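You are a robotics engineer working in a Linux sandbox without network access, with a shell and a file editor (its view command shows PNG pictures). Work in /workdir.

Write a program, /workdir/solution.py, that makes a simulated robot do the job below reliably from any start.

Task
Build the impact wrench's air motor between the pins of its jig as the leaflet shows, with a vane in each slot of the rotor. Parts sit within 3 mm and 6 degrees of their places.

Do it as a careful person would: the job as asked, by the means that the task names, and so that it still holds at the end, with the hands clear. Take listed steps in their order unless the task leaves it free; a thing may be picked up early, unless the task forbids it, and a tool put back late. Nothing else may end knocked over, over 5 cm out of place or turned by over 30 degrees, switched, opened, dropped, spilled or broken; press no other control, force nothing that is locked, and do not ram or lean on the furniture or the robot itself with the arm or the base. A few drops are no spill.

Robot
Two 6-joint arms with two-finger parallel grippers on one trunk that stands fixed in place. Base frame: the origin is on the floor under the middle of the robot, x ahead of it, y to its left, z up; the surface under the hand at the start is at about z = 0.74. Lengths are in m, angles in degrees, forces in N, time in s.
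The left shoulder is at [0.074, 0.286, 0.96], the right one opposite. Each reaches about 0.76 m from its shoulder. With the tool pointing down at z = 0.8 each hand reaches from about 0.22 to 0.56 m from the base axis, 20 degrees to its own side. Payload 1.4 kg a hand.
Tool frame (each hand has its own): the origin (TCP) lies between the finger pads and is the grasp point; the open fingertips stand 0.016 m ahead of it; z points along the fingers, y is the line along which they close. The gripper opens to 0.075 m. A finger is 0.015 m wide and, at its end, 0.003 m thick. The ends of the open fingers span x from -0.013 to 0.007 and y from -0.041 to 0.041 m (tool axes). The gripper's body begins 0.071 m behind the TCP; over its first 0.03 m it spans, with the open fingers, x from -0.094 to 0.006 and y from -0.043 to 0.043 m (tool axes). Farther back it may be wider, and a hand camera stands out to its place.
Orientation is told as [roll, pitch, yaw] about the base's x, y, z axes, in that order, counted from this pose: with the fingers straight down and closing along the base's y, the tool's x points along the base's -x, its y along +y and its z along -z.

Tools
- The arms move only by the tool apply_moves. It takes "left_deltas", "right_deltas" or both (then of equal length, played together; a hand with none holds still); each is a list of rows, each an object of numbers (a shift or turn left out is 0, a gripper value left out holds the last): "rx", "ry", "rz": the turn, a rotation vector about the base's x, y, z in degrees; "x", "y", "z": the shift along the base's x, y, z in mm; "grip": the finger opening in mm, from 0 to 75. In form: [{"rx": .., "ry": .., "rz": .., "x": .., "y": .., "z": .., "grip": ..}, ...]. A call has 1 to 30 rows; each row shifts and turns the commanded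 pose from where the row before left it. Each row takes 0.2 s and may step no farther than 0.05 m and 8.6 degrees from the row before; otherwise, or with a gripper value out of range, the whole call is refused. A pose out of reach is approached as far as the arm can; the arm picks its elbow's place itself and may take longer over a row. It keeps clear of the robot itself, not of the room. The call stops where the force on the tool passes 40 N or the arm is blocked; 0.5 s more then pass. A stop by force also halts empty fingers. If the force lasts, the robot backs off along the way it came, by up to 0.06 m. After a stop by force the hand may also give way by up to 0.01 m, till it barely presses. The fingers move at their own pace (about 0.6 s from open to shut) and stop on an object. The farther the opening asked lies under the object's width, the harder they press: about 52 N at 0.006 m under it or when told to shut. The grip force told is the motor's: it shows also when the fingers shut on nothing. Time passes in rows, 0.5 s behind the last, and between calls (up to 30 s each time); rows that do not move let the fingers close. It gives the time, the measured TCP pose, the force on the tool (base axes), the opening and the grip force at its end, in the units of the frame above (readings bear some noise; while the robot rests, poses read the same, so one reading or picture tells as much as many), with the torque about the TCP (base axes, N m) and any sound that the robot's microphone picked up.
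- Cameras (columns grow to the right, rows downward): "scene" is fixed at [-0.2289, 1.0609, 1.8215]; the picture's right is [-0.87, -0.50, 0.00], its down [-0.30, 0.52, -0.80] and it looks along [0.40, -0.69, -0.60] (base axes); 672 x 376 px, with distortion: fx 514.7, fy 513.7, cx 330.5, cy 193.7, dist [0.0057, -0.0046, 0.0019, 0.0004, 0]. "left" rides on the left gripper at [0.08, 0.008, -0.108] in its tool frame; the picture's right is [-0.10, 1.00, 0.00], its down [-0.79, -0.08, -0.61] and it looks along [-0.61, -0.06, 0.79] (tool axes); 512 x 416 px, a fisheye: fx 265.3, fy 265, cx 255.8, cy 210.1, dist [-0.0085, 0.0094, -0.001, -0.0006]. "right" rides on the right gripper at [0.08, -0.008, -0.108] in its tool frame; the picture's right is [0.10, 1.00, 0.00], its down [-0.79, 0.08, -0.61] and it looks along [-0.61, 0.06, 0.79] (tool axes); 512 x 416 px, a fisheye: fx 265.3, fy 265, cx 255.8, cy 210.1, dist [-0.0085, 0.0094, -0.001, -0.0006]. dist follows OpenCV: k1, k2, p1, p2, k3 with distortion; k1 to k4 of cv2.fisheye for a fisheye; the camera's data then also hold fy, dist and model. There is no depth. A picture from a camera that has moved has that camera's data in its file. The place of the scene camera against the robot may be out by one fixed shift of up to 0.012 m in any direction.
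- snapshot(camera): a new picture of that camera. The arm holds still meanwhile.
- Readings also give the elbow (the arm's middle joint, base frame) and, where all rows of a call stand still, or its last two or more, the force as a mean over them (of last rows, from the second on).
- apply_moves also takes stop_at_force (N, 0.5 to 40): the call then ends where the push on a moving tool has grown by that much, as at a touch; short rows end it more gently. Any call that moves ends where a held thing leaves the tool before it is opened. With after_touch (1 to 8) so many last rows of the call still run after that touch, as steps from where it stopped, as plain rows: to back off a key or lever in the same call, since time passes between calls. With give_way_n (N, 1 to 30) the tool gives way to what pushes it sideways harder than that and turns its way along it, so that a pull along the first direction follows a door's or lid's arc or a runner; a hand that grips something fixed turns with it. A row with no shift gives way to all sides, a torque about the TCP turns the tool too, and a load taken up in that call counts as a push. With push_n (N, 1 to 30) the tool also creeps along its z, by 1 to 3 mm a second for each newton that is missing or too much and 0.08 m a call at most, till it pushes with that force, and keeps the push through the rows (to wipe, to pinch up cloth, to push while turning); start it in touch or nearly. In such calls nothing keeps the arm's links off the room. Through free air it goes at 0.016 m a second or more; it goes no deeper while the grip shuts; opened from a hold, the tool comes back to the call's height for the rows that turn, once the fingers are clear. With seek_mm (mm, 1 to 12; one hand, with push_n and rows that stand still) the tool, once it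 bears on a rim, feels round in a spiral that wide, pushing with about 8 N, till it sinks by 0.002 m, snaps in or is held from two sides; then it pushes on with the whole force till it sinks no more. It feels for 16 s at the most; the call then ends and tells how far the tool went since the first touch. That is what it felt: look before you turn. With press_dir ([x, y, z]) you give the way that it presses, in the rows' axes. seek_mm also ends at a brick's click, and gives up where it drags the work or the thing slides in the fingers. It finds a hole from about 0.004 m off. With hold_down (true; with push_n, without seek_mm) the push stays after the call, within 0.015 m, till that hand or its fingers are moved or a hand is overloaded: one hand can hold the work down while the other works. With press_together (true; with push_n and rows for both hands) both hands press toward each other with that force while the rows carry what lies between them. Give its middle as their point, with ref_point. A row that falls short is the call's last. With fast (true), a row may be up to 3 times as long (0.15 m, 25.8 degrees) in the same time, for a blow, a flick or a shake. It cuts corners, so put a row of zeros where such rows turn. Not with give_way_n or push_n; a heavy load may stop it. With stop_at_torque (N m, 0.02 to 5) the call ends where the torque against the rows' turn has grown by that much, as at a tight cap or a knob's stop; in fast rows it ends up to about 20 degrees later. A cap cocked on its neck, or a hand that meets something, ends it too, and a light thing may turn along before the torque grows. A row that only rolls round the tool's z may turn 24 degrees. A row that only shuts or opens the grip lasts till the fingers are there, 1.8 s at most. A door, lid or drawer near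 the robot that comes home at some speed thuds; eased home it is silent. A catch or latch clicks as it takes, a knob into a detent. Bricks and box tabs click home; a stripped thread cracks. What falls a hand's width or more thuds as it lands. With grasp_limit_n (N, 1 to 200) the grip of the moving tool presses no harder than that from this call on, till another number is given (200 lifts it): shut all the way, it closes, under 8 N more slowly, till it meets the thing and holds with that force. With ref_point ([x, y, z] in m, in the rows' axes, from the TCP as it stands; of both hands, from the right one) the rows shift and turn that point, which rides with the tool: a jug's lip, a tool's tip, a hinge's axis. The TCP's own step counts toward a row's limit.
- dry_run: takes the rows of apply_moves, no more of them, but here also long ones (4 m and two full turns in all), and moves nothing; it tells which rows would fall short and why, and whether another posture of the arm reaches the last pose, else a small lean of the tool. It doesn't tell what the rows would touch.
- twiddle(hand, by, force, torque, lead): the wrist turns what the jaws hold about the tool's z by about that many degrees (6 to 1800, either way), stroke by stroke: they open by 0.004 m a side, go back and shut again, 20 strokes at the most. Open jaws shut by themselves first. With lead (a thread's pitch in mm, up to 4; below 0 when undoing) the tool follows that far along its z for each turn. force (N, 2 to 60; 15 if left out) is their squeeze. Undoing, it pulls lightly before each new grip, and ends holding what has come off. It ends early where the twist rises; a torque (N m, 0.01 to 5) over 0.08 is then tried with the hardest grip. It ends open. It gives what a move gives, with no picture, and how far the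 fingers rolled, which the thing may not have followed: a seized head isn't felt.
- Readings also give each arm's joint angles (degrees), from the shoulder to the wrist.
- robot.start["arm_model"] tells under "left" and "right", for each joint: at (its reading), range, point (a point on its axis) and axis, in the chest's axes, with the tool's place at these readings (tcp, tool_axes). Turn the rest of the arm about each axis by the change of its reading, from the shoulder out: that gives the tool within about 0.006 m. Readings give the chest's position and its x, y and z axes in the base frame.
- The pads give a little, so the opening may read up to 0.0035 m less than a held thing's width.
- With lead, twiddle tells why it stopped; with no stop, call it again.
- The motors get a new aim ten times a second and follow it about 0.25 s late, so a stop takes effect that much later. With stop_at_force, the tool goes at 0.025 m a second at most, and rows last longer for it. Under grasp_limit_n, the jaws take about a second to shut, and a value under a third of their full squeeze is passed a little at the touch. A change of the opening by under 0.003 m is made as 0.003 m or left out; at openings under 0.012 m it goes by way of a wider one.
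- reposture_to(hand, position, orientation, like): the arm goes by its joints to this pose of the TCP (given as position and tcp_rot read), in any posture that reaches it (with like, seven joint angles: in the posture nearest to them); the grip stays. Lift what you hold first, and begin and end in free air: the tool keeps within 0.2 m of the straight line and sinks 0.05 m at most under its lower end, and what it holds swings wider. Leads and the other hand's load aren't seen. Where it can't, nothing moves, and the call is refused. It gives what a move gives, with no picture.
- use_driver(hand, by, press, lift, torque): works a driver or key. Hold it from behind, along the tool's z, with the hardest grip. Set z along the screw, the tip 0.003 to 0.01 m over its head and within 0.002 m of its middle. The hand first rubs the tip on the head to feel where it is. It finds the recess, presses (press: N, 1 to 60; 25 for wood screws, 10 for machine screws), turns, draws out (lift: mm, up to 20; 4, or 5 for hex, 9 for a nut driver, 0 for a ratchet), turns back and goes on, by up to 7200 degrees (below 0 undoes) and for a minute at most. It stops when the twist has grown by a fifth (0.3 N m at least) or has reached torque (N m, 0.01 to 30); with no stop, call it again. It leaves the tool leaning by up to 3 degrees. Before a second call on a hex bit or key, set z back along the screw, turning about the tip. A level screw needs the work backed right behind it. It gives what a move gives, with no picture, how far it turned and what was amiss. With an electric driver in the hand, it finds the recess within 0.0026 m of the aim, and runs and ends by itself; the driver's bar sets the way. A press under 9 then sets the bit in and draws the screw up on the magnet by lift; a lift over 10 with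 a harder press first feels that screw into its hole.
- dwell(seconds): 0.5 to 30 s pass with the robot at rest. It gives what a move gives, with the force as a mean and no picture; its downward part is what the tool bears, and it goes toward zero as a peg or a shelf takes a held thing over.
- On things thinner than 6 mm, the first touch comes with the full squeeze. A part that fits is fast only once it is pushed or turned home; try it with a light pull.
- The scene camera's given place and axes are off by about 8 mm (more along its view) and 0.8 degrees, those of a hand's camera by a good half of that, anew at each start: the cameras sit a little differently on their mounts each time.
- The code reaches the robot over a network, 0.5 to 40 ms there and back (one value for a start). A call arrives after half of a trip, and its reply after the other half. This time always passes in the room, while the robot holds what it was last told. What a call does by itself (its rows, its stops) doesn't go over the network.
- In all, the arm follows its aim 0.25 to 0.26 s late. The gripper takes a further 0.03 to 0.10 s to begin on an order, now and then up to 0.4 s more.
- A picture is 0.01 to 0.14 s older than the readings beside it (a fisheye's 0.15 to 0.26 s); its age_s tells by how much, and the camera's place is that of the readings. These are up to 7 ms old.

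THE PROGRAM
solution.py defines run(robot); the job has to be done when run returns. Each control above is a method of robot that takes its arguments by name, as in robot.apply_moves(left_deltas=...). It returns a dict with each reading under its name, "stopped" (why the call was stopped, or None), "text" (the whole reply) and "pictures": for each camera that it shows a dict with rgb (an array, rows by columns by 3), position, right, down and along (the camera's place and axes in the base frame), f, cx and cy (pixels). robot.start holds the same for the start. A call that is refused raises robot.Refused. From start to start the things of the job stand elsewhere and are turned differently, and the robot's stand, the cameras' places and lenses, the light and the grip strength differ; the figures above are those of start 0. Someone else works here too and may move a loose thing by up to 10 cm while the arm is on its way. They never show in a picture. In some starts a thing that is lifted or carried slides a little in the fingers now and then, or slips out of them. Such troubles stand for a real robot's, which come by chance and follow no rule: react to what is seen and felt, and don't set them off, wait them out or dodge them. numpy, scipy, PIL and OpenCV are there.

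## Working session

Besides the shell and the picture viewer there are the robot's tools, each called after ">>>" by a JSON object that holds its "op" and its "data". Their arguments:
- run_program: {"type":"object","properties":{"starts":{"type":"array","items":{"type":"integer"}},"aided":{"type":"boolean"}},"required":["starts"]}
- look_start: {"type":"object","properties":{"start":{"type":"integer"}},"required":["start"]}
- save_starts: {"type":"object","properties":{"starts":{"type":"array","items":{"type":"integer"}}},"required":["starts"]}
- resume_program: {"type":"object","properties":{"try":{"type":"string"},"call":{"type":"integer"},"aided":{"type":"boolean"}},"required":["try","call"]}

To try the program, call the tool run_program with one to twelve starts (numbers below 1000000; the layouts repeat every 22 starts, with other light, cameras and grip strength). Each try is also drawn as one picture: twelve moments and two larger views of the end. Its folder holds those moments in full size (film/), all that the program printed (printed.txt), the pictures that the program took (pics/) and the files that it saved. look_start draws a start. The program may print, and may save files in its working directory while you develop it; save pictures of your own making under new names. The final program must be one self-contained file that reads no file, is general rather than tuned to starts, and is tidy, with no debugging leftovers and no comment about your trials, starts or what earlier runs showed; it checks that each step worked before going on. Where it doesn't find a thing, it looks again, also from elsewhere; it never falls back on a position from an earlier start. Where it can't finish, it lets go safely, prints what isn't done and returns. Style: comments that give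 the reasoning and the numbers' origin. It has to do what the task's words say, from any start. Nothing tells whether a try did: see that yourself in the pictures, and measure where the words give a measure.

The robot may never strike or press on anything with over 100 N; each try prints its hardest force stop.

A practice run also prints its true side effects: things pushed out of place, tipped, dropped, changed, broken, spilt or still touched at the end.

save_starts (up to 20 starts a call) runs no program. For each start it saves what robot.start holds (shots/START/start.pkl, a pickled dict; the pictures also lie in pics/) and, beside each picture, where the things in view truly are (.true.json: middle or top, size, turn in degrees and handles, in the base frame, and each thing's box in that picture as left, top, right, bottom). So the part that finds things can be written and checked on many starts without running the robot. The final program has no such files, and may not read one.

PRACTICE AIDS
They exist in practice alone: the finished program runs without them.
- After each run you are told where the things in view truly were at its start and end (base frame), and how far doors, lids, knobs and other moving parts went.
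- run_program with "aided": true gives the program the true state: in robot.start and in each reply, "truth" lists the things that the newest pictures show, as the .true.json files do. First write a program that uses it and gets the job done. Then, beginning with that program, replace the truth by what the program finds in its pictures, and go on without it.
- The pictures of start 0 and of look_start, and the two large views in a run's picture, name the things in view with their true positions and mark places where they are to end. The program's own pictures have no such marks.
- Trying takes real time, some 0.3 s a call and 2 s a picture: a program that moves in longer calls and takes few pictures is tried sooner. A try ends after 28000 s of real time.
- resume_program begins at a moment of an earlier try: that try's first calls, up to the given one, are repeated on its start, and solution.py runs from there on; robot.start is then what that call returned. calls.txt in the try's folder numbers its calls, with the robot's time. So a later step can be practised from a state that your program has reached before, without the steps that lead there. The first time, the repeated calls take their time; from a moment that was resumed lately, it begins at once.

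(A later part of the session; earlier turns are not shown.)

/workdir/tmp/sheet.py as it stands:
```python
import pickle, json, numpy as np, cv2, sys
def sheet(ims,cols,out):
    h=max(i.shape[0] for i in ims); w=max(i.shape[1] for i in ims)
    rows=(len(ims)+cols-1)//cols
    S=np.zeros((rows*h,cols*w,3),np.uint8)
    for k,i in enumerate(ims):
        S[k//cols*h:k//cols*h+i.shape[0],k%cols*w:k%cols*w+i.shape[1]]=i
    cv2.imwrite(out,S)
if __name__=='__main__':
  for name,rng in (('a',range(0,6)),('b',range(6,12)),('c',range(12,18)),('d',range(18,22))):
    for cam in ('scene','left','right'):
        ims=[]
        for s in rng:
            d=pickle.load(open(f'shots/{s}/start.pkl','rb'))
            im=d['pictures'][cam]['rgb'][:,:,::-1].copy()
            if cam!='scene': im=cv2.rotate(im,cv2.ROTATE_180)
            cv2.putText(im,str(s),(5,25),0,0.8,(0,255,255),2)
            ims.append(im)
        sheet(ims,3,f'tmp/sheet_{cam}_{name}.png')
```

View /workdir/tmp/sheet_scene_b.png

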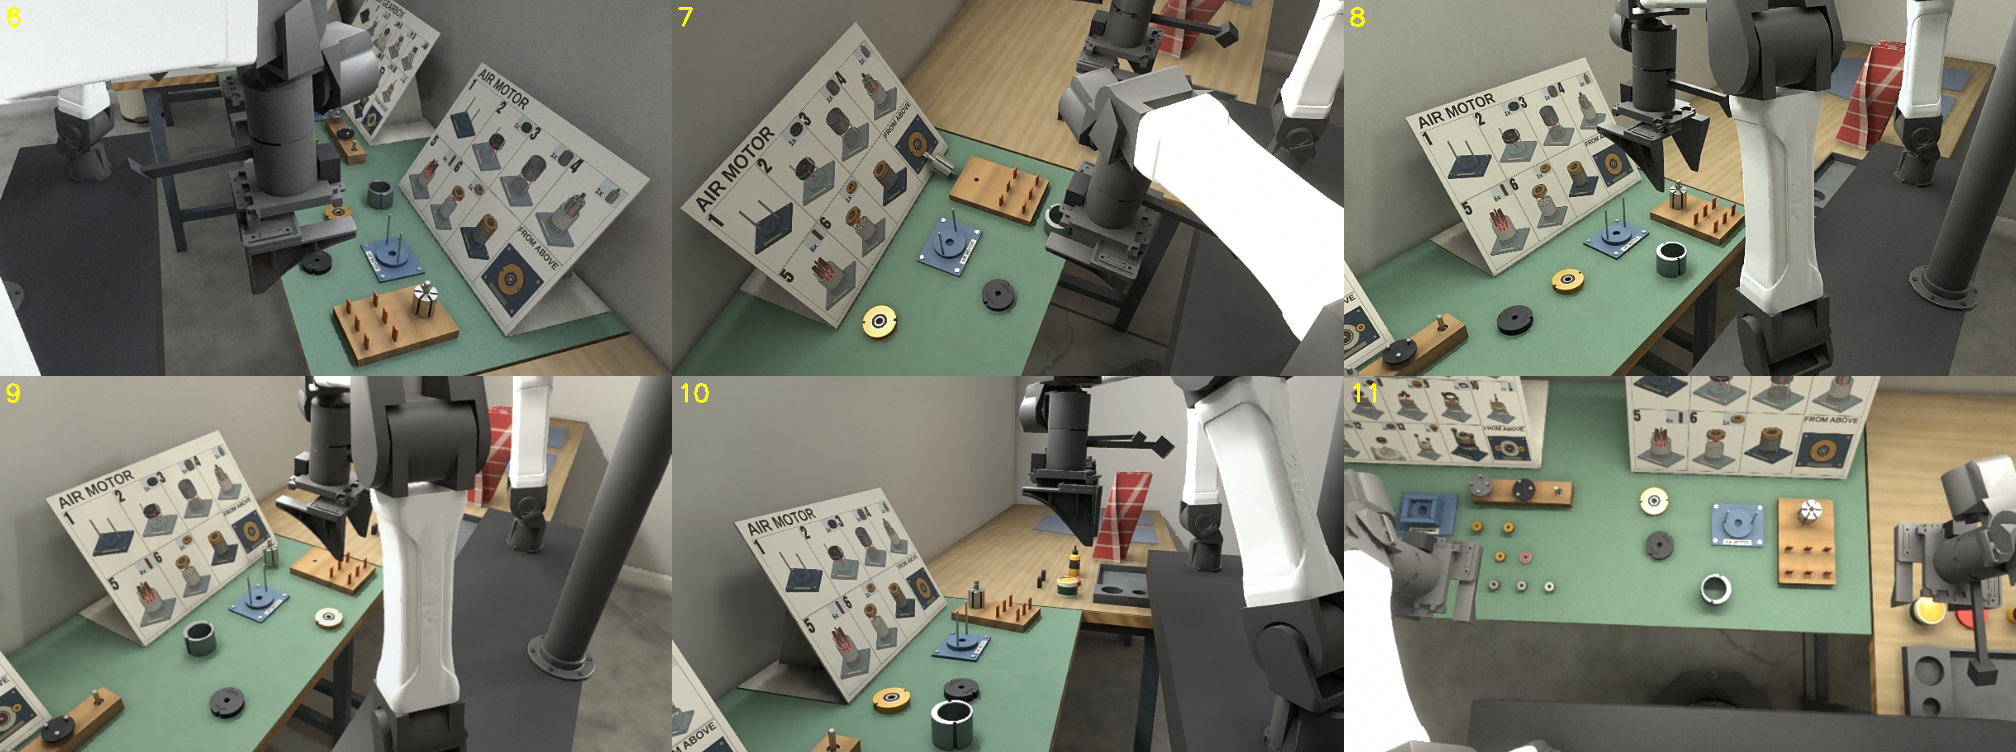

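View /workdir/tmp/sheet_scene_c.png

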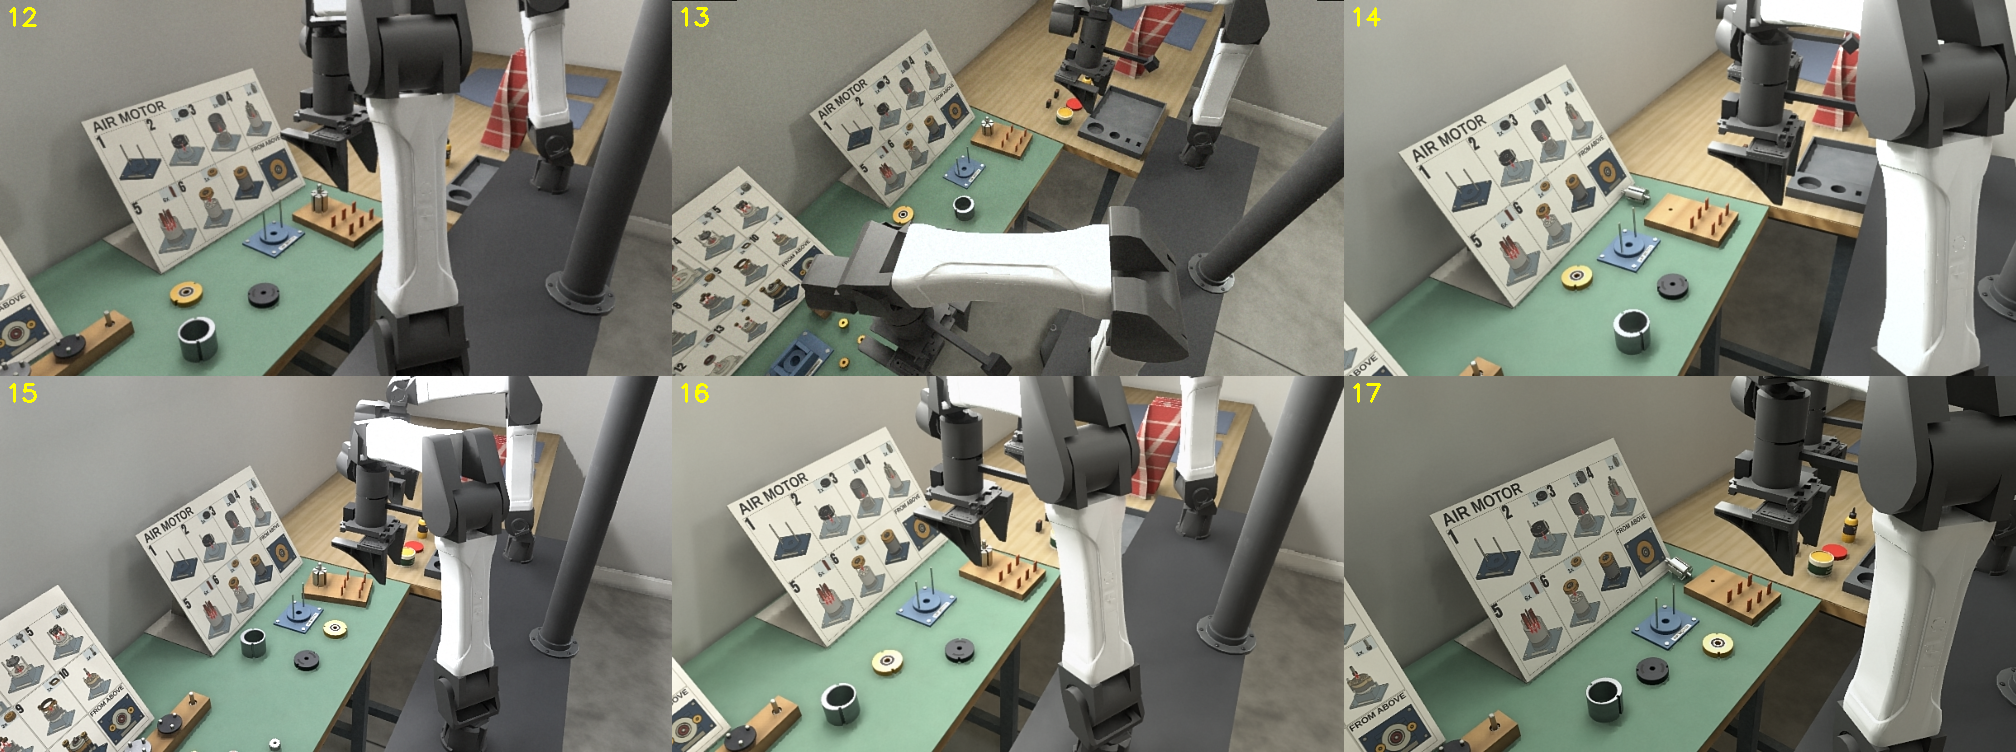

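```bash
cd /workdir; mkdir -p dev; cat > dev/explib.py <<'E'
import os, sys, time, pickle
import numpy as np, cv2
from scipy.spatial.transform import Rotation as Rot
R0=np.diag([-1.,1.,-1.])
def rpy2R(rpy): return Rot.from_euler('xyz',rpy,degrees=True).as_matrix()@R0
def R2rpy(R): return Rot.from_matrix(R@R0).as_euler('xyz',degrees=True)
class X:
    def __init__(s,robot):
        s.r=robot; s.last=robot.start; s.log=[]
        s.cmd={h:(np.array(s.last[h+'_position']),rpy2R(s.last[h+'_tcp_rot'])) for h in('left','right')}
    def rows(s,h,p,rpy,step=0.04,rstep=8,grip=None,n=None):
        p0,Ra=s.cmd[h]; p=np.array(p,float); Rb=rpy2R(rpy)
        rv=Rot.from_matrix(Rb@Ra.T).as_rotvec(degrees=True)
        n=n or int(max(1,np.ceil(np.linalg.norm(p-p0)/step),np.ceil(np.linalg.norm(rv)/rstep)))
        d=(p-p0)/n*1000; r=rv/n
        row=dict(x=d[0],y=d[1],z=d[2],rx=r[0],ry=r[1],rz=r[2])
        row={k:float(v) for k,v in row.items()}
        if grip is not None: row['grip']=grip
        s.cmd[h]=(p,Rb)
        return [dict(row) for _ in range(n)]
    def go(s,h,p,rpy,grip=None,step=0.04,n=None,**kw):
        rows=s.rows(h,p,rpy,grip=grip,step=step,n=n)
        o=s.r.apply_moves(**{h+'_deltas':rows},**kw); s.last=o
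        print(h,'cmd',np.round(p,4),rpy,'->',o[h+'_position'],o[h+'_tcp_rot'],'F',o[h+'_contact_force'],'w',o[h+'_grip_width'],o['stopped'],'t',o['time_s'],list(o.get('pictures',{})))
        return o
    def snap(s,c,tag=''):
        o=s.r.snapshot(camera=c); s.log.append((tag,c,o)); return o
    def save(s,name='log.pkl'):
        pickle.dump(s.log,open(name,'wb'))
E
cat > dev/exp1.py <<'E'
def run(robot):
    print(os.getcwd(), os.listdir('.'), os.path.exists('/workdir/dev'), os.cpu_count())
    print([a for a in dir(robot) if not a.startswith('__')])
    x=X(robot)
    o=x.go('left',[0.42,0.12,0.98],[0,-15,0])
    print(o['text'])
    o=x.snap('left'); print(o['text'], list(o))
    x.go('left',[0.53,0.12,0.93],[0,-20,0]); x.snap('left')
    x.go('left',[0.53,0.0,0.93],[0,-20,0]); x.snap('left')
    x.go('left',[0.55,0.14,0.86],[0,-15,0]); x.snap('left')
    x.go('left',[0.55,0.02,0.86],[0,-15,0]); x.snap('left')
    x.go('left',[0.50,0.0,0.86],[0,0,0]); x.snap('left')
    x.go('left',[0.52,0.0,0.86],[0,25,0]); x.snap('left')
    x.go('left',[0.53,0.14,0.86],[0,0,0]); x.snap('left')
    x.go('left',[0.53,0.14,0.79],[0,0,0]); x.snap('left')
    x.go('left',[0.40,0.13,0.79],[0,0,0]); x.snap('left')
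    x.go('left',[0.40,0.13,0.83],[0,0,0])
    x.go('left',[0.39,-0.03,0.81],[0,0,0]); x.snap('left')
    x.go('left',[0.35,0.25,0.95],[0,0,0])
    x.go('right',[0.52,-0.147,0.85],[0,0,0]); x.snap('right')
    x.go('right',[0.54,-0.147,0.85],[0,20,0]); x.snap('right')
    x.go('right',[0.43,-0.147,0.85],[0,0,0]); x.snap('right')
    x.go('right',[0.43,-0.147,0.82],[0,0,0],grip=0); x.snap('right'); x.snap('left'); x.snap('scene')
    x.save()
E
cat dev/explib.py dev/exp1.py > solution.py
```

```text
(no output)
```

>>> {"op": "run_program", "data": {"starts": [0], "aided": true}}

```text
start 0: the program ran to its end; ended at 22 s after 34 calls; force stops 0; side effects: none; picture: runs/004_start0/film.png
truly, at the start (base frame, m): black end plate middle [0.399, 0.132, 0.746], turned -38.0 degrees; motor cylinder middle [0.384, -0.029, 0.76], turned -17.0 degrees; slotted rotor middle [0.511, -0.147, 0.783], turned -91.0 degrees; bronze end plate middle [0.528, 0.141, 0.746], turned -145.0 degrees; fibre vane middle [0.401, -0.111, 0.764], turned -91.0 degrees; fibre vane middle [0.446, -0.111, 0.764], turned -91.0 degrees; fibre vane middle [0.4, -0.146, 0.764], turned -91.0 degrees; fibre vane middle [0.445, -0.146, 0.764], turned -91.0 degrees; fibre vane middle [0.4, -0.181, 0.764], turned -91.0 degrees; fibre vane middle [0.445, -0.181, 0.764], turned -91.0 degrees; chisel grease pot middle [0.346, -0.337, 0.76], turned -90.0 degrees; spare motor brush middle [0.421, -0.377, 0.754], turned -90.0 degrees; vane rack middle [0.463, -0.147, 0.749], turned -91.0 degrees; red pot lid middle [0.348, -0.428, 0.745], turned 90.0 degrees; spare motor brush middle [0.421, -0.437, 0.754], turned -90.0 degrees; care kit tray middle [0.181, -0.432, 0.752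], turned -90.0 degrees
truly, at the end (base frame, m): black end plate middle [0.399, 0.132, 0.746], turned -38.0 degrees; motor cylinder middle [0.384, -0.029, 0.76], turned -17.0 degrees; slotted rotor middle [0.511, -0.147, 0.783], turned -91.0 degrees; bronze end plate middle [0.528, 0.141, 0.746], turned -145.0 degrees; fibre vane middle [0.401, -0.111, 0.764], turned -91.0 degrees; fibre vane middle [0.446, -0.111, 0.764], turned -91.0 degrees; fibre vane middle [0.4, -0.146, 0.764], turned -91.0 degrees; fibre vane middle [0.445, -0.146, 0.764], turned -91.0 degrees; fibre vane middle [0.4, -0.181, 0.764], turned -91.0 degrees; fibre vane middle [0.445, -0.181, 0.764], turned -91.0 degrees; vane rack middle [0.463, -0.147, 0.749], turned -91.0 degrees; chisel grease pot middle [0.346, -0.337, 0.76], turned -90.0 degrees; steel planet gear middle [0.366, 0.354, 0.746], turned -90.0 degrees; steel planet gear middle [0.366, 0.406, 0.746], turned -90.0 degrees; small ball bearing middle [0.421, 0.405, 0.744], turned -90.0 degrees; spare motor brush middle [0.421, -0.377, 0.754], turned -90.0 degrees
rot: [0.2, -0.2, 0.1]
right_contact_force: [-0.7, -0.5, -0.7]
right_wrist_torque: [0.01, 0.03, 0.03]
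right_grip_width: 0.075
right_gripper_force: 0.1
right_joint angles: [7.5, 11.5, 0.0, 89.0, 79.3, 89.8, 7.4]
right_elbow: [0.132, -0.2911, 1.2191]
left joints allow a turn about the tool's z of: [150.0, -90.0]
chest position: [-0.0, -0.0001, 0.9598]
chest axes: [[1.0, 0.0, 0.0], [0.0, 1.0, 0.0], [0.0, 0.0, 1.0]]
taken ['stopped', 'text', 'taken', 'truth', 'pictures']
left cmd [0.53 0.12 0.93] [0, -20, 0] -> [0.5294, 0.1193, 0.9314] [-0.2, -19.9, 0.1] F [5.0, -2.0, 1.4] w 0.075 None t 3.0 []
left cmd [0.53 0.   0.93] [0, -20, 0] -> [0.5288, 0.0577, 0.9296] [-0.2, -20.1, -0.1] F [0.0, -0.9, -1.5] w 0.075 None t 4.0 []
left cmd [0.55 0.14 0.86] [0, -15, 0] -> [0.548, 0.1976, 0.8611] [0.0, -15.0, 0.2] F [1.3, -0.6, 1.7] w 0.075 None t 5.3 []
left cmd [0.55 0.02 0.86] [0, -15, 0] -> [0.5496, 0.0815, 0.8604] [-0.6, -15.6, 0.1] F [-3.7, 2.9, 0.8] w 0.075 None t 6.5 []
left cmd [0.5  0.   0.86] [0, 0, 0] -> [0.5427, 0.0819, 0.86] [-0.2, -14.1, 0.2] F [-3.7, 1.8, 0.1] w 0.075 None t 7.5 []
left cmd [0.52 0.   0.86] [0, 25, 0] -> [0.5419, 0.0823, 0.8594] [-0.1, -13.7, 0.2] F [-1.2, 0.4, 1.1] w 0.075 None t 8.3 []
left cmd [0.53 0.14 0.86] [0, 0, 0] -> [0.5518, 0.2218, 0.8607] [-0.1, -38.6, 0.2] F [5.5, -0.6, -0.3] w 0.075 None t 9.7 []
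left cmd [0.53 0.14 0.79] [0, 0, 0] -> [0.5509, 0.2226, 0.7893] [0.0, -38.6, 0.3] F [-0.4, 0.1, 1.8] w 0.075 None t 10.7 []
left cmd [0.4  0.13 0.79] [0, 0, 0] -> [0.4212, 0.2127, 0.7893] [0.0, -38.3, 0.0] F [4.0, -0.5, -2.5] w 0.075 None t 12.1 []
left cmd [0.4  0.13 0.83] [0, 0, 0] -> [0.4221, 0.2129, 0.829] [-0.2, -38.6, 0.1] F [0.5, 0.1, -2.9] w 0.075 None t 12.9 []
left cmd [ 0.39 -0.03  0.81] [0, 0, 0] -> [0.41, 0.0521, 0.8099] [-0.3, -38.6, 0.0] F [-2.6, 3.5, -0.1] w 0.075 None t 14.4 []
left cmd [0.35 0.25 0.95] [0, 0, 0] -> [0.3716, 0.3328, 0.9476] [-0.1, -38.6, 0.2] F [0.1, -0.4, -3.1] w 0.075 None t 16.6 []
right cmd [ 0.52  -0.147  0.85 ] [0, 0, 0] -> [0.539, -0.144, 0.8533] [2.2, -6.5, 0.1] F [-4.9, -1.3, -1.6] w 0.075 None t 18.5 []
right cmd [ 0.54  -0.147  0.85 ] [0, 20, 0] -> [0.5494, -0.1404, 0.8533] [3.0, -9.3, 0.0] F [-8.4, -2.6, -3.5] w 0.075 None t 19.3 []
right cmd [ 0.43  -0.147  0.85 ] [0, 0, 0] -> [0.4011, -0.1523, 0.852] [-0.1, -19.1, 0.4] F [3.0, 1.8, -0.1] w 0.075 None t 20.6 []
right cmd [ 0.43  -0.147  0.82 ] [0, 0, 0] -> [0.4025, -0.1521, 0.8238] [0.2, -19.8, 0.0] F [2.9, 1.0, -0.7] w 0.0 None t 21.9 []
```

```bash
cd /workdir; ls runs/004_start0 runs/004_start0/pics | head -80; head -50 runs/004_start0/printed.txt; cat runs/004_start0/calls.txt | cut -c1-200 | head -20
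```

```text
runs/004_start0:
calls.txt
film
film.png
log.pkl
pics
printed.txt
solution.py

runs/004_start0/pics:
000_left.json
000_left.png
000_right.json
000_right.png
000_scene.json
000_scene.png
002_left.json
002_left.png
004_left.json
004_left.png
006_left.json
006_left.png
009_left.json
009_left.png
011_left.json
011_left.png
013_left.json
013_left.png
015_left.json
015_left.png
017_left.json
017_left.png
020_left.json
020_left.png
022_left.json
022_left.png
025_left.json
025_left.png
029_right.json
029_right.png
031_right.json
031_right.png
033_right.json
033_right.png
036_right.json
036_right.png
037_left.json
037_left.png
038_scene.json
038_scene.png
/workdir/runs/004_start0 ['.link', 'solution.py', 'printed.txt', 'pics'] True 2
['Refused', '_answer', '_n', 'start']
left cmd [0.42 0.12 0.98] [0, -15, 0] -> [0.4196, 0.1201, 0.9805] [-0.4, -14.8, 0.2] F [-2.9, 2.0, -1.4] w 0.075 None t 1.6 []
time_s: 1.6
left_position: [0.4196, 0.1201, 0.9805]
left_tcp_rot: [-0.4, -14.8, 0.2]
left_contact_force: [-2.9, 2.0, -1.4]
left_wrist_torque: [-0.05, 0.06, 0.02]
left_grip_width: 0.075
left_gripper_force: 0.0
left_joint angles: [26.4, 25.4, 0.0, 72.4, 68.7, 96.3, 25.9]
left_elbow: [0.1791, 0.2409, 1.1978]
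right_position: [0.3387, -0.2573, 0.9926]
right_tcp_rot: [0.2, -0.2, 0.1]
right_contact_force: [-0.7, -0.5, -0.7]
right_wrist_torque: [0.01, 0.03, 0.03]
right_grip_width: 0.075
right_gripper_force: 0.1
right_joint angles: [7.5, 11.5, 0.0, 89.0, 79.3, 89.8, 7.4]
right_elbow: [0.132, -0.2911, 1.2191]
left joints allow a turn about the tool's z of: [150.0, -90.0]
chest position: [-0.0, -0.0001, 0.9598]
chest axes: [[1.0, 0.0, 0.0], [0.0, 1.0, 0.0], [0.0, 0.0, 1.0]]
taken ['stopped', 'text', 'taken', 'truth', 'pictures']
left cmd [0.53 0.12 0.93] [0, -20, 0] -> [0.5294, 0.1193, 0.9314] [-0.2, -19.9, 0.1] F [5.0, -2.0, 1.4] w 0.075 None t 3.0 []
left cmd [0.53 0.   0.93] [0, -20, 0] -> [0.5288, 0.0577, 0.9296] [-0.2, -20.1, -0.1] F [0.0, -0.9, -1.5] w 0.075 None t 4.0 []
left cmd [0.55 0.14 0.86] [0, -15, 0] -> [0.548, 0.1976, 0.8611] [0.0, -15.0, 0.2] F [1.3, -0.6, 1.7] w 0.075 None t 5.3 []
left cmd [0.55 0.02 0.86] [0, -15, 0] -> [0.5496, 0.0815, 0.8604] [-0.6, -15.6, 0.1] F [-3.7, 2.9, 0.8] w 0.075 None t 6.5 []
left cmd [0.5  0.   0.86] [0, 0, 0] -> [0.5427, 0.0819, 0.86] [-0.2, -14.1, 0.2] F [-3.7, 1.8, 0.1] w 0.075 None t 7.5 []
left cmd [0.52 0.   0.86] [0, 25, 0] -> [0.5419, 0.0823, 0.8594] [-0.1, -13.7, 0.2] F [-1.2, 0.4, 1.1] w 0.075 None t 8.3 []
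left cmd [0.53 0.14 0.86] [0, 0, 0] -> [0.5518, 0.2218, 0.8607] [-0.1, -38.6, 0.2] F [5.5, -0.6, -0.3] w 0.075 None t 9.7 []
left cmd [0.53 0.14 0.79] [0, 0, 0] -> [0.5509, 0.2226, 0.7893] [0.0, -38.6, 0.3] F [-0.4, 0.1, 1.8] w 0.075 None t 10.7 []
left cmd [0.4  0.13 0.79] [0, 0, 0] -> [0.4212, 0.2127, 0.7893] [0.0, -38.3, 0.0] F [4.0, -0.5, -2.5] w 0.075 None t 12.1 []
left cmd [0.4  0.13 0.83] [0, 0, 0] -> [0.4221, 0.2129, 0.829] [-0.2, -38.6, 0.1] F [0.5, 0.1, -2.9] w 0.075 None t 12.9 []
left cmd [ 0.39 -0.03  0.81] [0, 0, 0] -> [0.41, 0.0521, 0.8099] [-0.3, -38.6, 0.0] F [-2.6, 3.5, -0.1] w 0.075 None t 14.4 []
left cmd [0.35 0.25 0.95] [0, 0, 0] -> [0.3716, 0.3328, 0.9476] [-0.1, -38.6, 0.2] F [0.1, -0.4, -3.1] w 0.075 None t 16.6 []
right cmd [ 0.52  -0.147  0.85 ] [0, 0, 0] -> [0.539, -0.144, 0.8533] [2.2, -6.5, 0.1] F [-4.9, -1.3, -1.6] w 0.075 None t 18.5 []
right cmd [ 0.54  -0.147  0.85 ] [0, 20, 0] -> [0.5494, -0.1404, 0.8533] [3.0, -9.3, 0.0] F [-8.4, -2.6, -3.5] w 0.075 None t 19.3 []
right cmd [ 0.43  -0.147  0.85 ] [0, 0, 0] -> [0.4011, -0.1523, 0.852] [-0.1, -19.1, 0.4] F [3.0, 1.8, -0.1] w 0.075 None t 20.6 []
right cmd [ 0.43  -0.147  0.82 ] [0, 0, 0] -> [0.4025, -0.1521, 0.8238] [0.2, -19.8, 0.0] F [2.9, 1.0, -0.7] w 0.0 None t 21.9 []
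1 1.6 s apply_moves
2 1.6 s snapshot
3 3.0 s apply_moves
4 3.0 s snapshot
5 4.0 s apply_moves
6 4.0 s snapshot
7 5.3 s apply_moves
8 5.4 s snapshot
9 6.5 s apply_moves
10 6.5 s snapshot
11 7.5 s apply_moves
12 7.5 s snapshot
13 8.3 s apply_moves
14 8.3 s snapshot
15 9.7 s apply_moves
16 9.7 s snapshot
17 10.7 s apply_moves
18 10.7 s snapshot
19 12.1 s apply_moves
20 12.1 s snapshot
```

View /workdir/runs/004_start0/film.png

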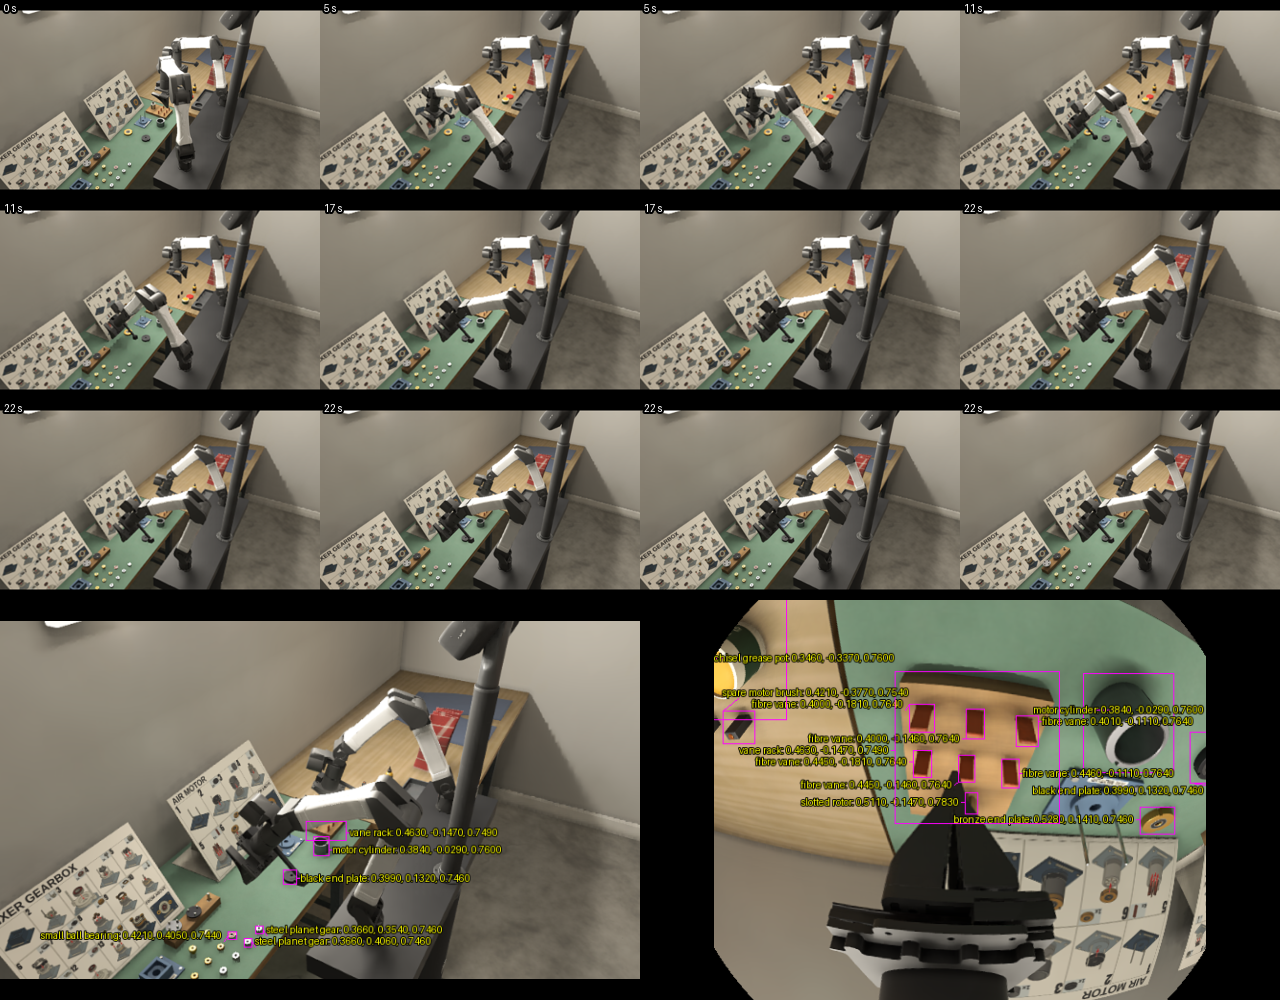

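```bash
cd /workdir; cat > dev/v.py <<'E'
import sys, cv2, numpy as np, json
sys.path.insert(0,'/workdir/tmp')
from sheet import sheet
# usage: v.py out cols scale files...
out,cols,sc=sys.argv[1],int(sys.argv[2]),float(sys.argv[3])
ims=[]
for f in sys.argv[4:]:
    crop=None
    if ':' in f: f,c=f.split(':'); crop=[int(v) for v in c.split(',')]
    im=cv2.imread(f)
    if crop: im=im[crop[1]:crop[3],crop[0]:crop[2]]
    if 'scene' not in f and 'film' not in f: im=cv2.rotate(im,cv2.ROTATE_180)
    im=cv2.resize(im,None,fx=sc,fy=sc,interpolation=cv2.INTER_CUBIC)
    cv2.putText(im,f.split('/')[-1][:-4],(5,20),0,0.6,(0,255,255),2)
    ims.append(im)
sheet(ims,cols,out)
E
P=runs/004_start0/pics; python3 dev/v.py tmp/a.png 3 1.2 $P/004_left.png $P/006_left.png $P/009_left.png $P/011_left.png $P/017_left.png $P/020_left.png
```

```text
(no output)
```

View /workdir/tmp/a.png

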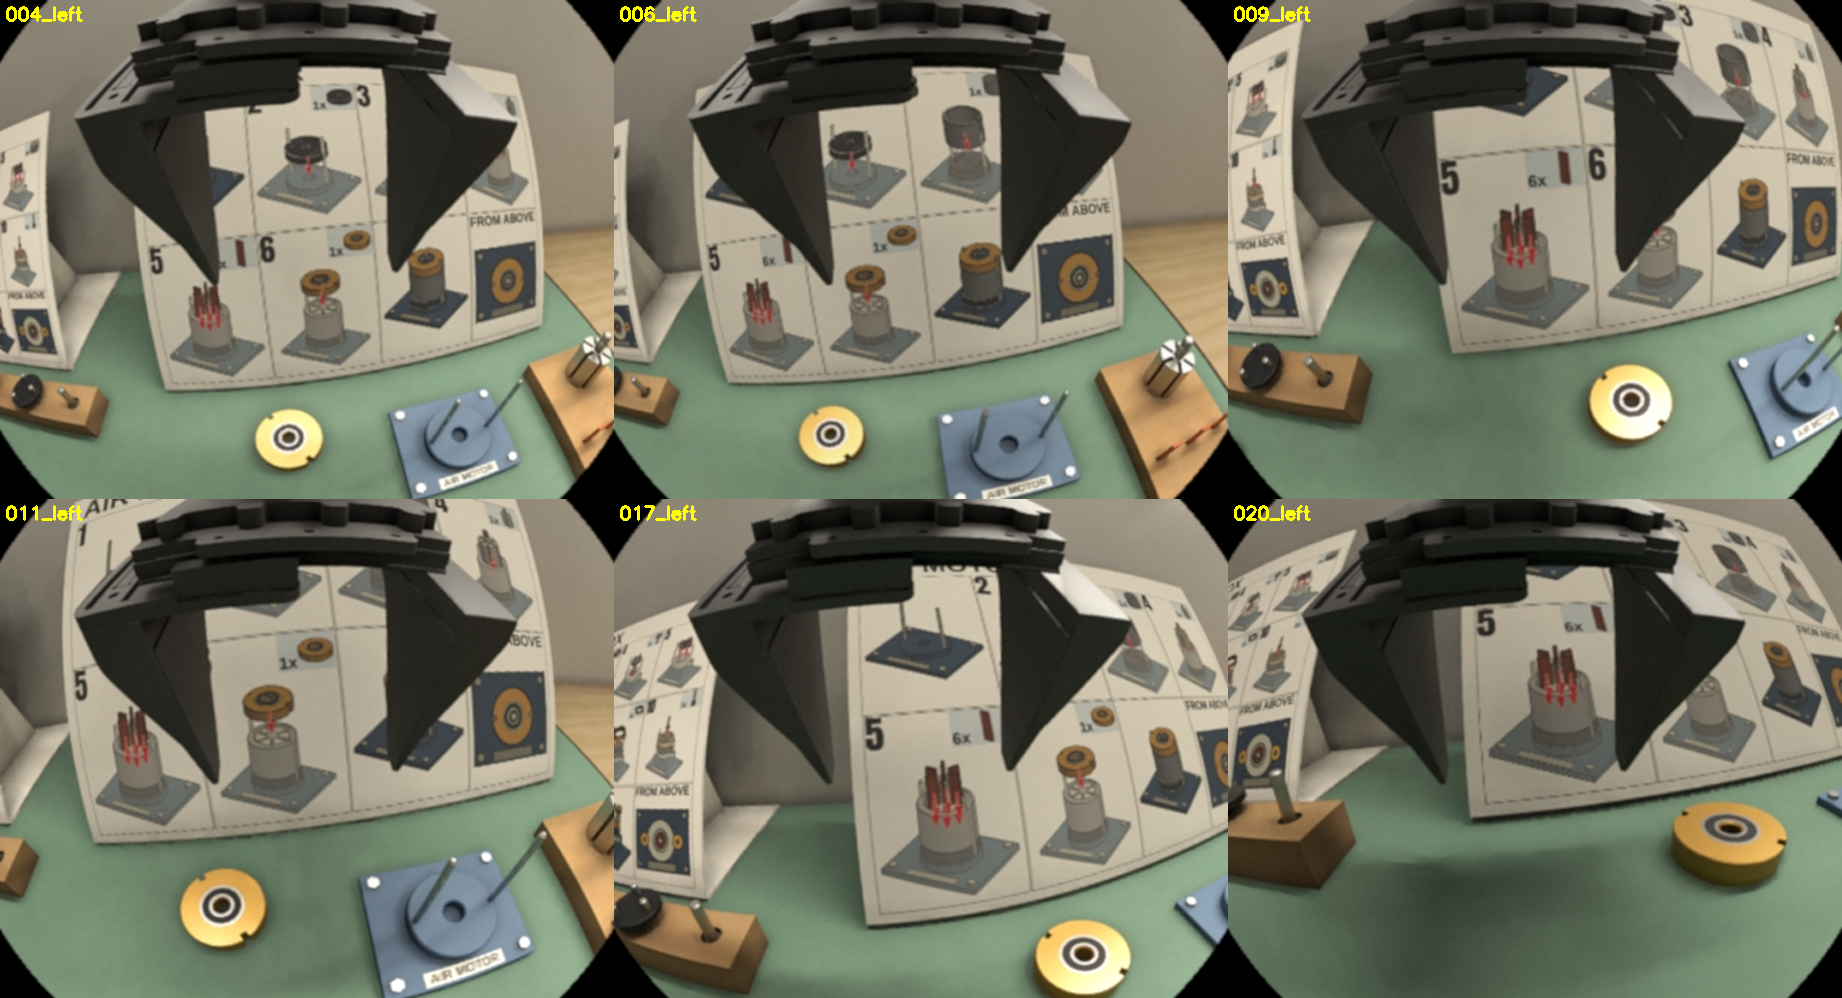

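```bash
cd /workdir; cat > dev/kin.py <<'E'
import numpy as np
from scipy.spatial.transform import Rotation as Rot
R0=np.diag([-1.,1.,-1.])
def rpy2R(rpy): return Rot.from_euler('xyz',rpy,degrees=True).as_matrix()@R0
def rodr(v):
    t=np.linalg.norm(v)
    if t<1e-12: return np.eye(3)
    k=v/t; K=np.array([[0,-k[2],k[1]],[k[2],0,-k[0]],[-k[1],k[0],0]])
    return np.eye(3)+np.sin(t)*K+(1-np.cos(t))*K@K
class Kin:
    def __init__(s,m,chest=(0,0,0.96)):
        i=[0,1,3,4,5,6]
        s.at=np.radians(np.array(m['at'])[i]); s.lim=np.radians(np.array(m['range'])[i])
        s.pt=np.array(m['point'])[i]+chest; s.ax=np.array(m['axis'])[i]; s.ax/=np.linalg.norm(s.ax,axis=1)[:,None]
        s.tcp=np.array(m['tcp'])+chest; s.R=Rot.from_matrix(np.array(m['tool_axes']).T).as_matrix()
    def fk(s,q):
        R=np.eye(3); t=np.zeros(3); P=[];A=[]
        for k in range(6):
            P.append(R@s.pt[k]+t); A.append(R@s.ax[k])
            Rk=rodr(s.ax[k]*(q[k]-s.at[k])); t=t+R@(s.pt[k]-Rk@s.pt[k]); R=R@Rk
        return R@s.tcp+t,R@s.R,np.array(P),np.array(A)
    def ik(s,p,R,q=None):
        q=s.at.copy() if q is None else q.copy()
        for it in range(60):
            pc,Rc,P,A=s.fk(q)
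            e=np.r_[p-pc,0.2*Rot.from_matrix(R@Rc.T).as_rotvec()]
            if np.linalg.norm(e)<1e-5: break
            J=np.vstack([np.cross(A,pc-P).T,0.2*A.T])
            dq=J.T@np.linalg.solve(J@J.T+1e-4*np.eye(6),e)
            dq*=min(1,0.4/np.abs(dq).max())
            q=np.clip(q+dq,s.lim[:,0],s.lim[:,1])
        return q,np.linalg.norm(e)
E
cat > tmp/t1.py <<'E'
import sys; sys.path.insert(0,'dev')
from kin import *
import pickle
d=pickle.load(open('shots/0/start.pkl','rb'))
K=Kin(d['arm_model']['right'])
for r in (0.35,0.4,0.45,0.5,0.55,0.6,0.65,0.7):
  for z in (0.75,0.80,0.86):
    out=[]
    for pitch in (30,20,10,0,-10,-20,-30,-40,-50):
        q,e=K.ik(np.array([0.06+r,-0.3,z]),rpy2R([0,pitch,0]))
        out.append('%3d/%3d/%3d'%tuple(np.degrees(q[1:4])) if e<1e-3 else '     -     ')
    print(r,z,' | '.join(out))
E
python3 tmp/t1.py
```

```text
0.35 0.75  74/ 51/ 84 |  62/ 70/ 67 |  51/ 86/ 51 |  43/100/ 36 |  35/113/ 20 |  30/125/  4 |  26/136/-12 |  26/145/-32 |  30/154/-54
0.35 0.8      -      |  56/ 69/ 74 |  46/ 84/ 59 |  36/ 98/ 44 |  28/110/ 30 |  21/122/ 15 |  16/133/  0 |  13/144/-17 |  14/153/-38
0.35 0.86      -      |  51/ 64/ 84 |  40/ 79/ 69 |  31/ 92/ 56 |  22/104/ 42 |  14/116/ 29 |   7/128/ 14 |   1/139/  0 |  -1/149/-17
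0.4 0.75      -      |  77/ 39/ 83 |  62/ 65/ 62 |  52/ 82/ 44 |  43/ 97/ 28 |  37/111/ 11 |  33/123/ -6 |  31/133/-25 |  34/142/-46
0.4 0.8      -      |      -      |  57/ 62/ 69 |  46/ 80/ 52 |  37/ 95/ 36 |  30/108/ 20 |  24/121/  4 |  21/132/-13 |  21/141/-33
0.4 0.86      -      |      -      |  54/ 55/ 80 |  42/ 73/ 63 |  32/ 89/ 48 |  24/103/ 32 |  17/115/ 17 |  11/127/  0 |   8/138/-16
0.45 0.75      -      |      -      |  84/ 20/ 85 |  63/ 59/ 56 |  53/ 79/ 36 |  45/ 95/ 18 |  40/108/  0 |  38/120/-18 |  38/129/-38
0.45 0.8      -      |      -      |      -      |  59/ 56/ 63 |  48/ 76/ 44 |  39/ 93/ 27 |  33/106/  9 |  29/118/ -8 |  28/129/-27
0.45 0.86      -      |      -      |      -      |  57/ 47/ 75 |  44/ 70/ 55 |  34/ 87/ 38 |  26/101/ 21 |  21/114/  4 |  18/125/-13
0.5 0.75      -      |      -      |      -      |      -      |  65/ 55/ 49 |  55/ 76/ 27 |  48/ 92/  8 |  45/105/-10 |  44/115/-30
0.5 0.8      -      |      -      |      -      |      -      |  61/ 51/ 57 |  50/ 74/ 35 |  42/ 90/ 16 |  37/104/ -2 |  35/115/-21
0.5 0.86      -      |      -      |      -      |      -      |  60/ 40/ 69 |  46/ 67/ 46 |  37/ 85/ 27 |  30/100/  9 |  26/112/ -9
0.55 0.75      -      |      -      |      -      |      -      |      -      |  68/ 50/ 41 |  58/ 73/ 18 |  53/ 88/ -1 |  51/100/-21
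0.55 0.8      -      |      -      |      -      |      -      |      -      |  64/ 46/ 49 |  53/ 70/ 25 |  46/ 87/  5 |  43/100/-14
0.55 0.86      -      |      -      |      -      |      -      |      -      |  64/ 32/ 62 |  49/ 64/ 36 |  40/ 83/ 15 |  36/ 97/ -3
0.6 0.75      -      |      -      |      -      |      -      |      -      |      -      |  72/ 43/ 33 |  63/ 68/  8 |  59/ 83/-12
0.6 0.8      -      |      -      |      -      |      -      |      -      |      -      |  69/ 39/ 40 |  57/ 66/ 15 |  52/ 82/ -5
0.6 0.86      -      |      -      |      -      |      -      |      -      |      -      |  71/ 22/ 56 |  53/ 61/ 25 |  46/ 79/  4
0.65 0.75      -      |      -      |      -      |      -      |      -      |      -      |      -      |  80/ 32/ 26 |  70/ 60/  0
0.65 0.8      -      |      -      |      -      |      -      |      -      |      -      |      -      |  76/ 28/ 34 |  64/ 59/  6
0.65 0.86      -      |      -      |      -      |      -      |      -      |      -      |      -      |      -      |  59/ 55/ 15
0.7 0.75      -      |      -      |      -      |      -      |      -      |      -      |      -      |      -      |      -     
0.7 0.8      -      |      -      |      -      |      -      |      -      |      -      |      -      |      -      |      -     
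0.7 0.86      -      |      -      |      -      |      -      |      -      |      -      |      -      |      -      |      -     
```

```bash
cd /workdir; cat > dev/exp2.py <<'E'
SH={'left':np.array([0.06,0.3]),'right':np.array([0.06,-0.3])}
def run(robot):
    x=X(robot)
    K={h:Kin(robot.start['arm_model'][h]) for h in SH}
    def view(h,t,dist,ang,pitch,dyaw=0,tag=''):
        t=np.array(t); d=t[:2]-SH[h]; yaw=np.degrees(np.arctan2(d[1],d[0]))+dyaw
        a=np.radians(ang); loc=np.array([0.08-dist*np.sin(a),0.008*(1 if h=='left' else -1),-0.108+dist*np.cos(a)])
        rpy=[0,pitch,round(yaw,1)]; R=rpy2R(rpy); p=t-R@loc
        q,e=K[h].ik(p,R); tip=p+R@[0,0,0.016]
        if e>1e-3 or tip[2]<0.765: print('skip',tag,e,tip); return
        up=np.array([0,0,max(0,0.87-p[2])])
        p0=x.cmd[h][0]
        if K[h].ik(p+up,R)[1]<1e-3: x.go(h,p+up,rpy)
        x.go(h,p,rpy); robot.dwell(seconds=0.5); x.snap(h,tag)
        if K[h].ik(p+up,R)[1]<1e-3: x.go(h,p+up,rpy)
    x.go('right',[0.25,-0.42,1.0],[0,0,-20])
    jig=[0.505,0.0,0.76]
    view('left',[0.399,0.132,0.752],0.09,10,-40,tag='black')
    view('left',[0.399,0.132,0.752],0.15,10,0,tag='black')
    view('left',[0.528,0.141,0.752],0.09,15,-42,-10,tag='bronze')
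    view('left',[0.528,0.141,0.752],0.15,25,-15,tag='bronze')
    view('left',[0.384,-0.029,0.78],0.08,10,-35,tag='cyl')
    view('left',[0.384,-0.029,0.78],0.12,10,-5,tag='cyl')
    view('left',jig,0.16,15,-25,tag='jig')
    view('left',jig,0.14,25,-35,tag='jig')
    x.go('left',[0.25,0.42,1.0],[0,0,20])
    view('right',jig,0.16,15,-25,tag='jig')
    view('right',jig,0.14,25,-35,tag='jig')
    view('right',[0.384,-0.029,0.78],0.08,10,-35,tag='cyl')
    view('right',[0.384,-0.029,0.78],0.12,0,0,tag='cyl')
    view('right',[0.511,-0.147,0.80],0.09,15,-35,tag='rotor')
    view('right',[0.511,-0.147,0.80],0.14,20,-10,tag='rotor')
    view('right',[0.40,-0.147,0.77],0.11,25,-40,-20,tag='vane')
    view('right',[0.40,-0.147,0.77],0.13,20,-10,-20,tag='vane')
    x.save()
E
cat dev/explib.py dev/kin.py dev/exp2.py > solution.py
```

```text
(no output)
```

>>> {"op": "run_program", "data": {"starts": [0], "aided": true}}

```text
start 0: the program ran to its end; ended at 65 s after 67 calls; force stops 0; side effects: none; picture: runs/005_start0/film.png
truly, at the start (base frame, m): black end plate middle [0.399, 0.132, 0.746], turned -38.0 degrees; motor cylinder middle [0.384, -0.029, 0.76], turned -17.0 degrees; slotted rotor middle [0.511, -0.147, 0.783], turned -91.0 degrees; bronze end plate middle [0.528, 0.141, 0.746], turned -145.0 degrees; fibre vane middle [0.401, -0.111, 0.764], turned -91.0 degrees; fibre vane middle [0.446, -0.111, 0.764], turned -91.0 degrees; fibre vane middle [0.4, -0.146, 0.764], turned -91.0 degrees; fibre vane middle [0.445, -0.146, 0.764], turned -91.0 degrees; fibre vane middle [0.4, -0.181, 0.764], turned -91.0 degrees; fibre vane middle [0.445, -0.181, 0.764], turned -91.0 degrees; chisel grease pot middle [0.346, -0.337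, 0.76], turned -90.0 degrees; spare motor brush middle [0.421, -0.377, 0.754], turned -90.0 degrees; vane rack middle [0.463, -0.147, 0.749], turned -91.0 degrees; red pot lid middle [0.348, -0.428, 0.745], turned 90.0 degrees; spare motor brush middle [0.421, -0.437, 0.754], turned -90.0 degrees; care kit tray middle [0.181, -0.432, 0.752], turned -90.0 degrees
truly, at the end (base frame, m): black end plate middle [0.399, 0.132, 0.746], turned -38.0 degrees; motor cylinder middle [0.384, -0.029, 0.76], turned -17.0 degrees; slotted rotor middle [0.524, -0.147, 0.783], turned -90.0 degrees; bronze end plate middle [0.5, 0.188, 0.746], turned -146.0 degrees; fibre vane middle [0.413, -0.112, 0.764], turned -90.0 degrees; fibre vane middle [0.459, -0.112, 0.764], turned -90.0 degrees; fibre vane middle [0.414, -0.147, 0.764], turned -90.0 degrees; fibre vane middle [0.459, -0.147, 0.764], turned -90.0 degrees; fibre vane middle [0.414, -0.182, 0.764], turned -90.0 degrees; fibre vane middle [0.459, -0.182, 0.764], turned -90.0 degrees; vane rack middle [0.476, -0.147, 0.749], turned -90.0 degrees; chisel grease pot middle [0.346, -0.337, 0.76], turned -90.0 degrees; spare motor brush middle [0.421, -0.377, 0.754], turned -90.0 degrees; steel planet gear middle [0.366, 0.406, 0.746], turned -90.0 degrees; steel planet gear middle [0.366, 0.458, 0.746], turned -90.0 degrees; steel planet gear middle [0.366, 0.354, 0.746], turned -90.0 degrees
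1.1 []
right cmd [0.5057 0.0101 0.87  ] [0, -35, np.float64(34.0)] -> [0.5058, 0.0106, 0.8686] [0.2, -34.9, 33.8] F [-1.5, -0.4, -2.4] w 0.075 None t 43.3 []
right cmd [0.4333 0.0226 0.87  ] [0, -35, np.float64(39.9)] -> [0.4325, 0.0228, 0.8692] [0.2, -35.0, 39.6] F [3.7, 4.3, -1.2] w 0.075 None t 44.3 []
right cmd [0.4333 0.0226 0.794 ] [0, -35, np.float64(39.9)] -> [0.4332, 0.0245, 0.7949] [0.2, -35.3, 39.7] F [0.6, 0.3, 0.7] w 0.075 None t 45.2 []
right cmd [0.4333 0.0226 0.87  ] [0, -35, np.float64(39.9)] -> [0.4323, 0.0235, 0.8688] [0.2, -35.0, 39.7] F [0.9, -0.3, -2.0] w 0.075 None t 47.2 []
skip cyl 0.013733447637104157 [0.44024162 0.02845329 0.776     ]
right cmd [ 0.5639 -0.1207  0.87  ] [0, -35, np.float64(18.7)] -> [0.5644, -0.1199, 0.8709] [0.1, -35.1, 18.7] F [-3.5, 0.2, 0.3] w 0.075 None t 48.8 []
right cmd [ 0.5639 -0.1207  0.8153] [0, -35, np.float64(18.7)] -> [0.5637, -0.1209, 0.8163] [0.1, -35.1, 18.6] F [-0.5, 0.8, 2.2] w 0.075 None t 49.7 []
right cmd [ 0.5639 -0.1207  0.87  ] [0, -35, np.float64(18.7)] -> [0.5633, -0.1203, 0.8685] [0.1, -35.0, 18.7] F [-0.6, -0.3, -1.0] w 0.075 None t 51.8 []
right cmd [ 0.5345 -0.1306  0.87  ] [0, -10, np.float64(18.7)] -> [0.5387, -0.1293, 0.8751] [0.2, -11.7, 18.7] F [-8.9, -2.9, 0.0] w 0.075 None t 53.1 []
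right cmd [ 0.5345 -0.1306  0.8288] [0, -10, np.float64(18.7)] -> [0.535, -0.1305, 0.8276] [0.2, -10.0, 18.7] F [3.7, 1.3, 0.5] w 0.075 None t 54.0 []
right cmd [ 0.5345 -0.1306  0.87  ] [0, -10, np.float64(18.7)] -> [0.5348, -0.1304, 0.8684] [0.2, -10.3, 18.7] F [-7.3, -2.9, -0.3] w 0.075 None t 56.0 []
right cmd [ 0.4303 -0.1368  0.87  ] [0, -40, np.float64(4.2)] -> [0.4303, -0.1352, 0.8703] [-0.1, -39.7, 4.4] F [3.8, 1.4, 1.0] w 0.075 None t 57.6 []
right cmd [ 0.4303 -0.1368  0.7852] [0, -40, np.float64(4.2)] -> [0.4452, -0.1367, 0.7983] [-1.4, -44.0, 4.3] F [-4.3, 0.2, 16.8] w 0.075 None t 58.7 []
right cmd [ 0.4303 -0.1368  0.87  ] [0, -40, np.float64(4.2)] -> [0.4305, -0.1369, 0.868] [-0.4, -39.8, 4.6] F [0.1, 0.2, -3.1] w 0.075 None t 61.0 []
right cmd [ 0.4319 -0.1366  0.87  ] [0, -10, np.float64(4.2)] -> [0.432, -0.1366, 0.87] [0.1, -10.2, 4.1] F [-5.7, -1.3, -1.0] w 0.075 None t 62.5 []
right cmd [ 0.4319 -0.1366  0.7901] [0, -10, np.float64(4.2)] -> [0.4329, -0.1366, 0.7909] [0.1, -10.2, 4.0] F [-2.4, -0.8, 2.2] w 0.075 None t 63.4 []
right cmd [ 0.4319 -0.1366  0.87  ] [0, -10, np.float64(4.2)] -> [0.4325, -0.1361, 0.8686] [0.0, -9.9, 4.1] F [-0.8, -0.6, -1.3] w 0.075 None t 65.5 []
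```

```bash
cd /workdir; P=runs/005_start0/pics; ls $P/*.png | grep -v 000_ > tmp/l.txt; cat tmp/l.txt | xargs -n1 basename | tr '\n' ' '; grep skip runs/005_start0/printed.txt; python3 dev/v.py tmp/a.png 4 1.0 $(cat tmp/l.txt)
```

```text
006_left.png 011_left.png 017_left.png 023_left.png 029_left.png 035_left.png 042_right.png 048_right.png 054_right.png 059_right.png 065_right.png 071_right.png 077_right.png skip bronze 8.892223196070503e-06 [0.58280895 0.1017393  0.762398  ]
skip cyl 0.011947467888143172 [ 0.420043   -0.07694333  0.77935542]
skip cyl 0.013733447637104157 [0.44024162 0.02845329 0.776     ]
```

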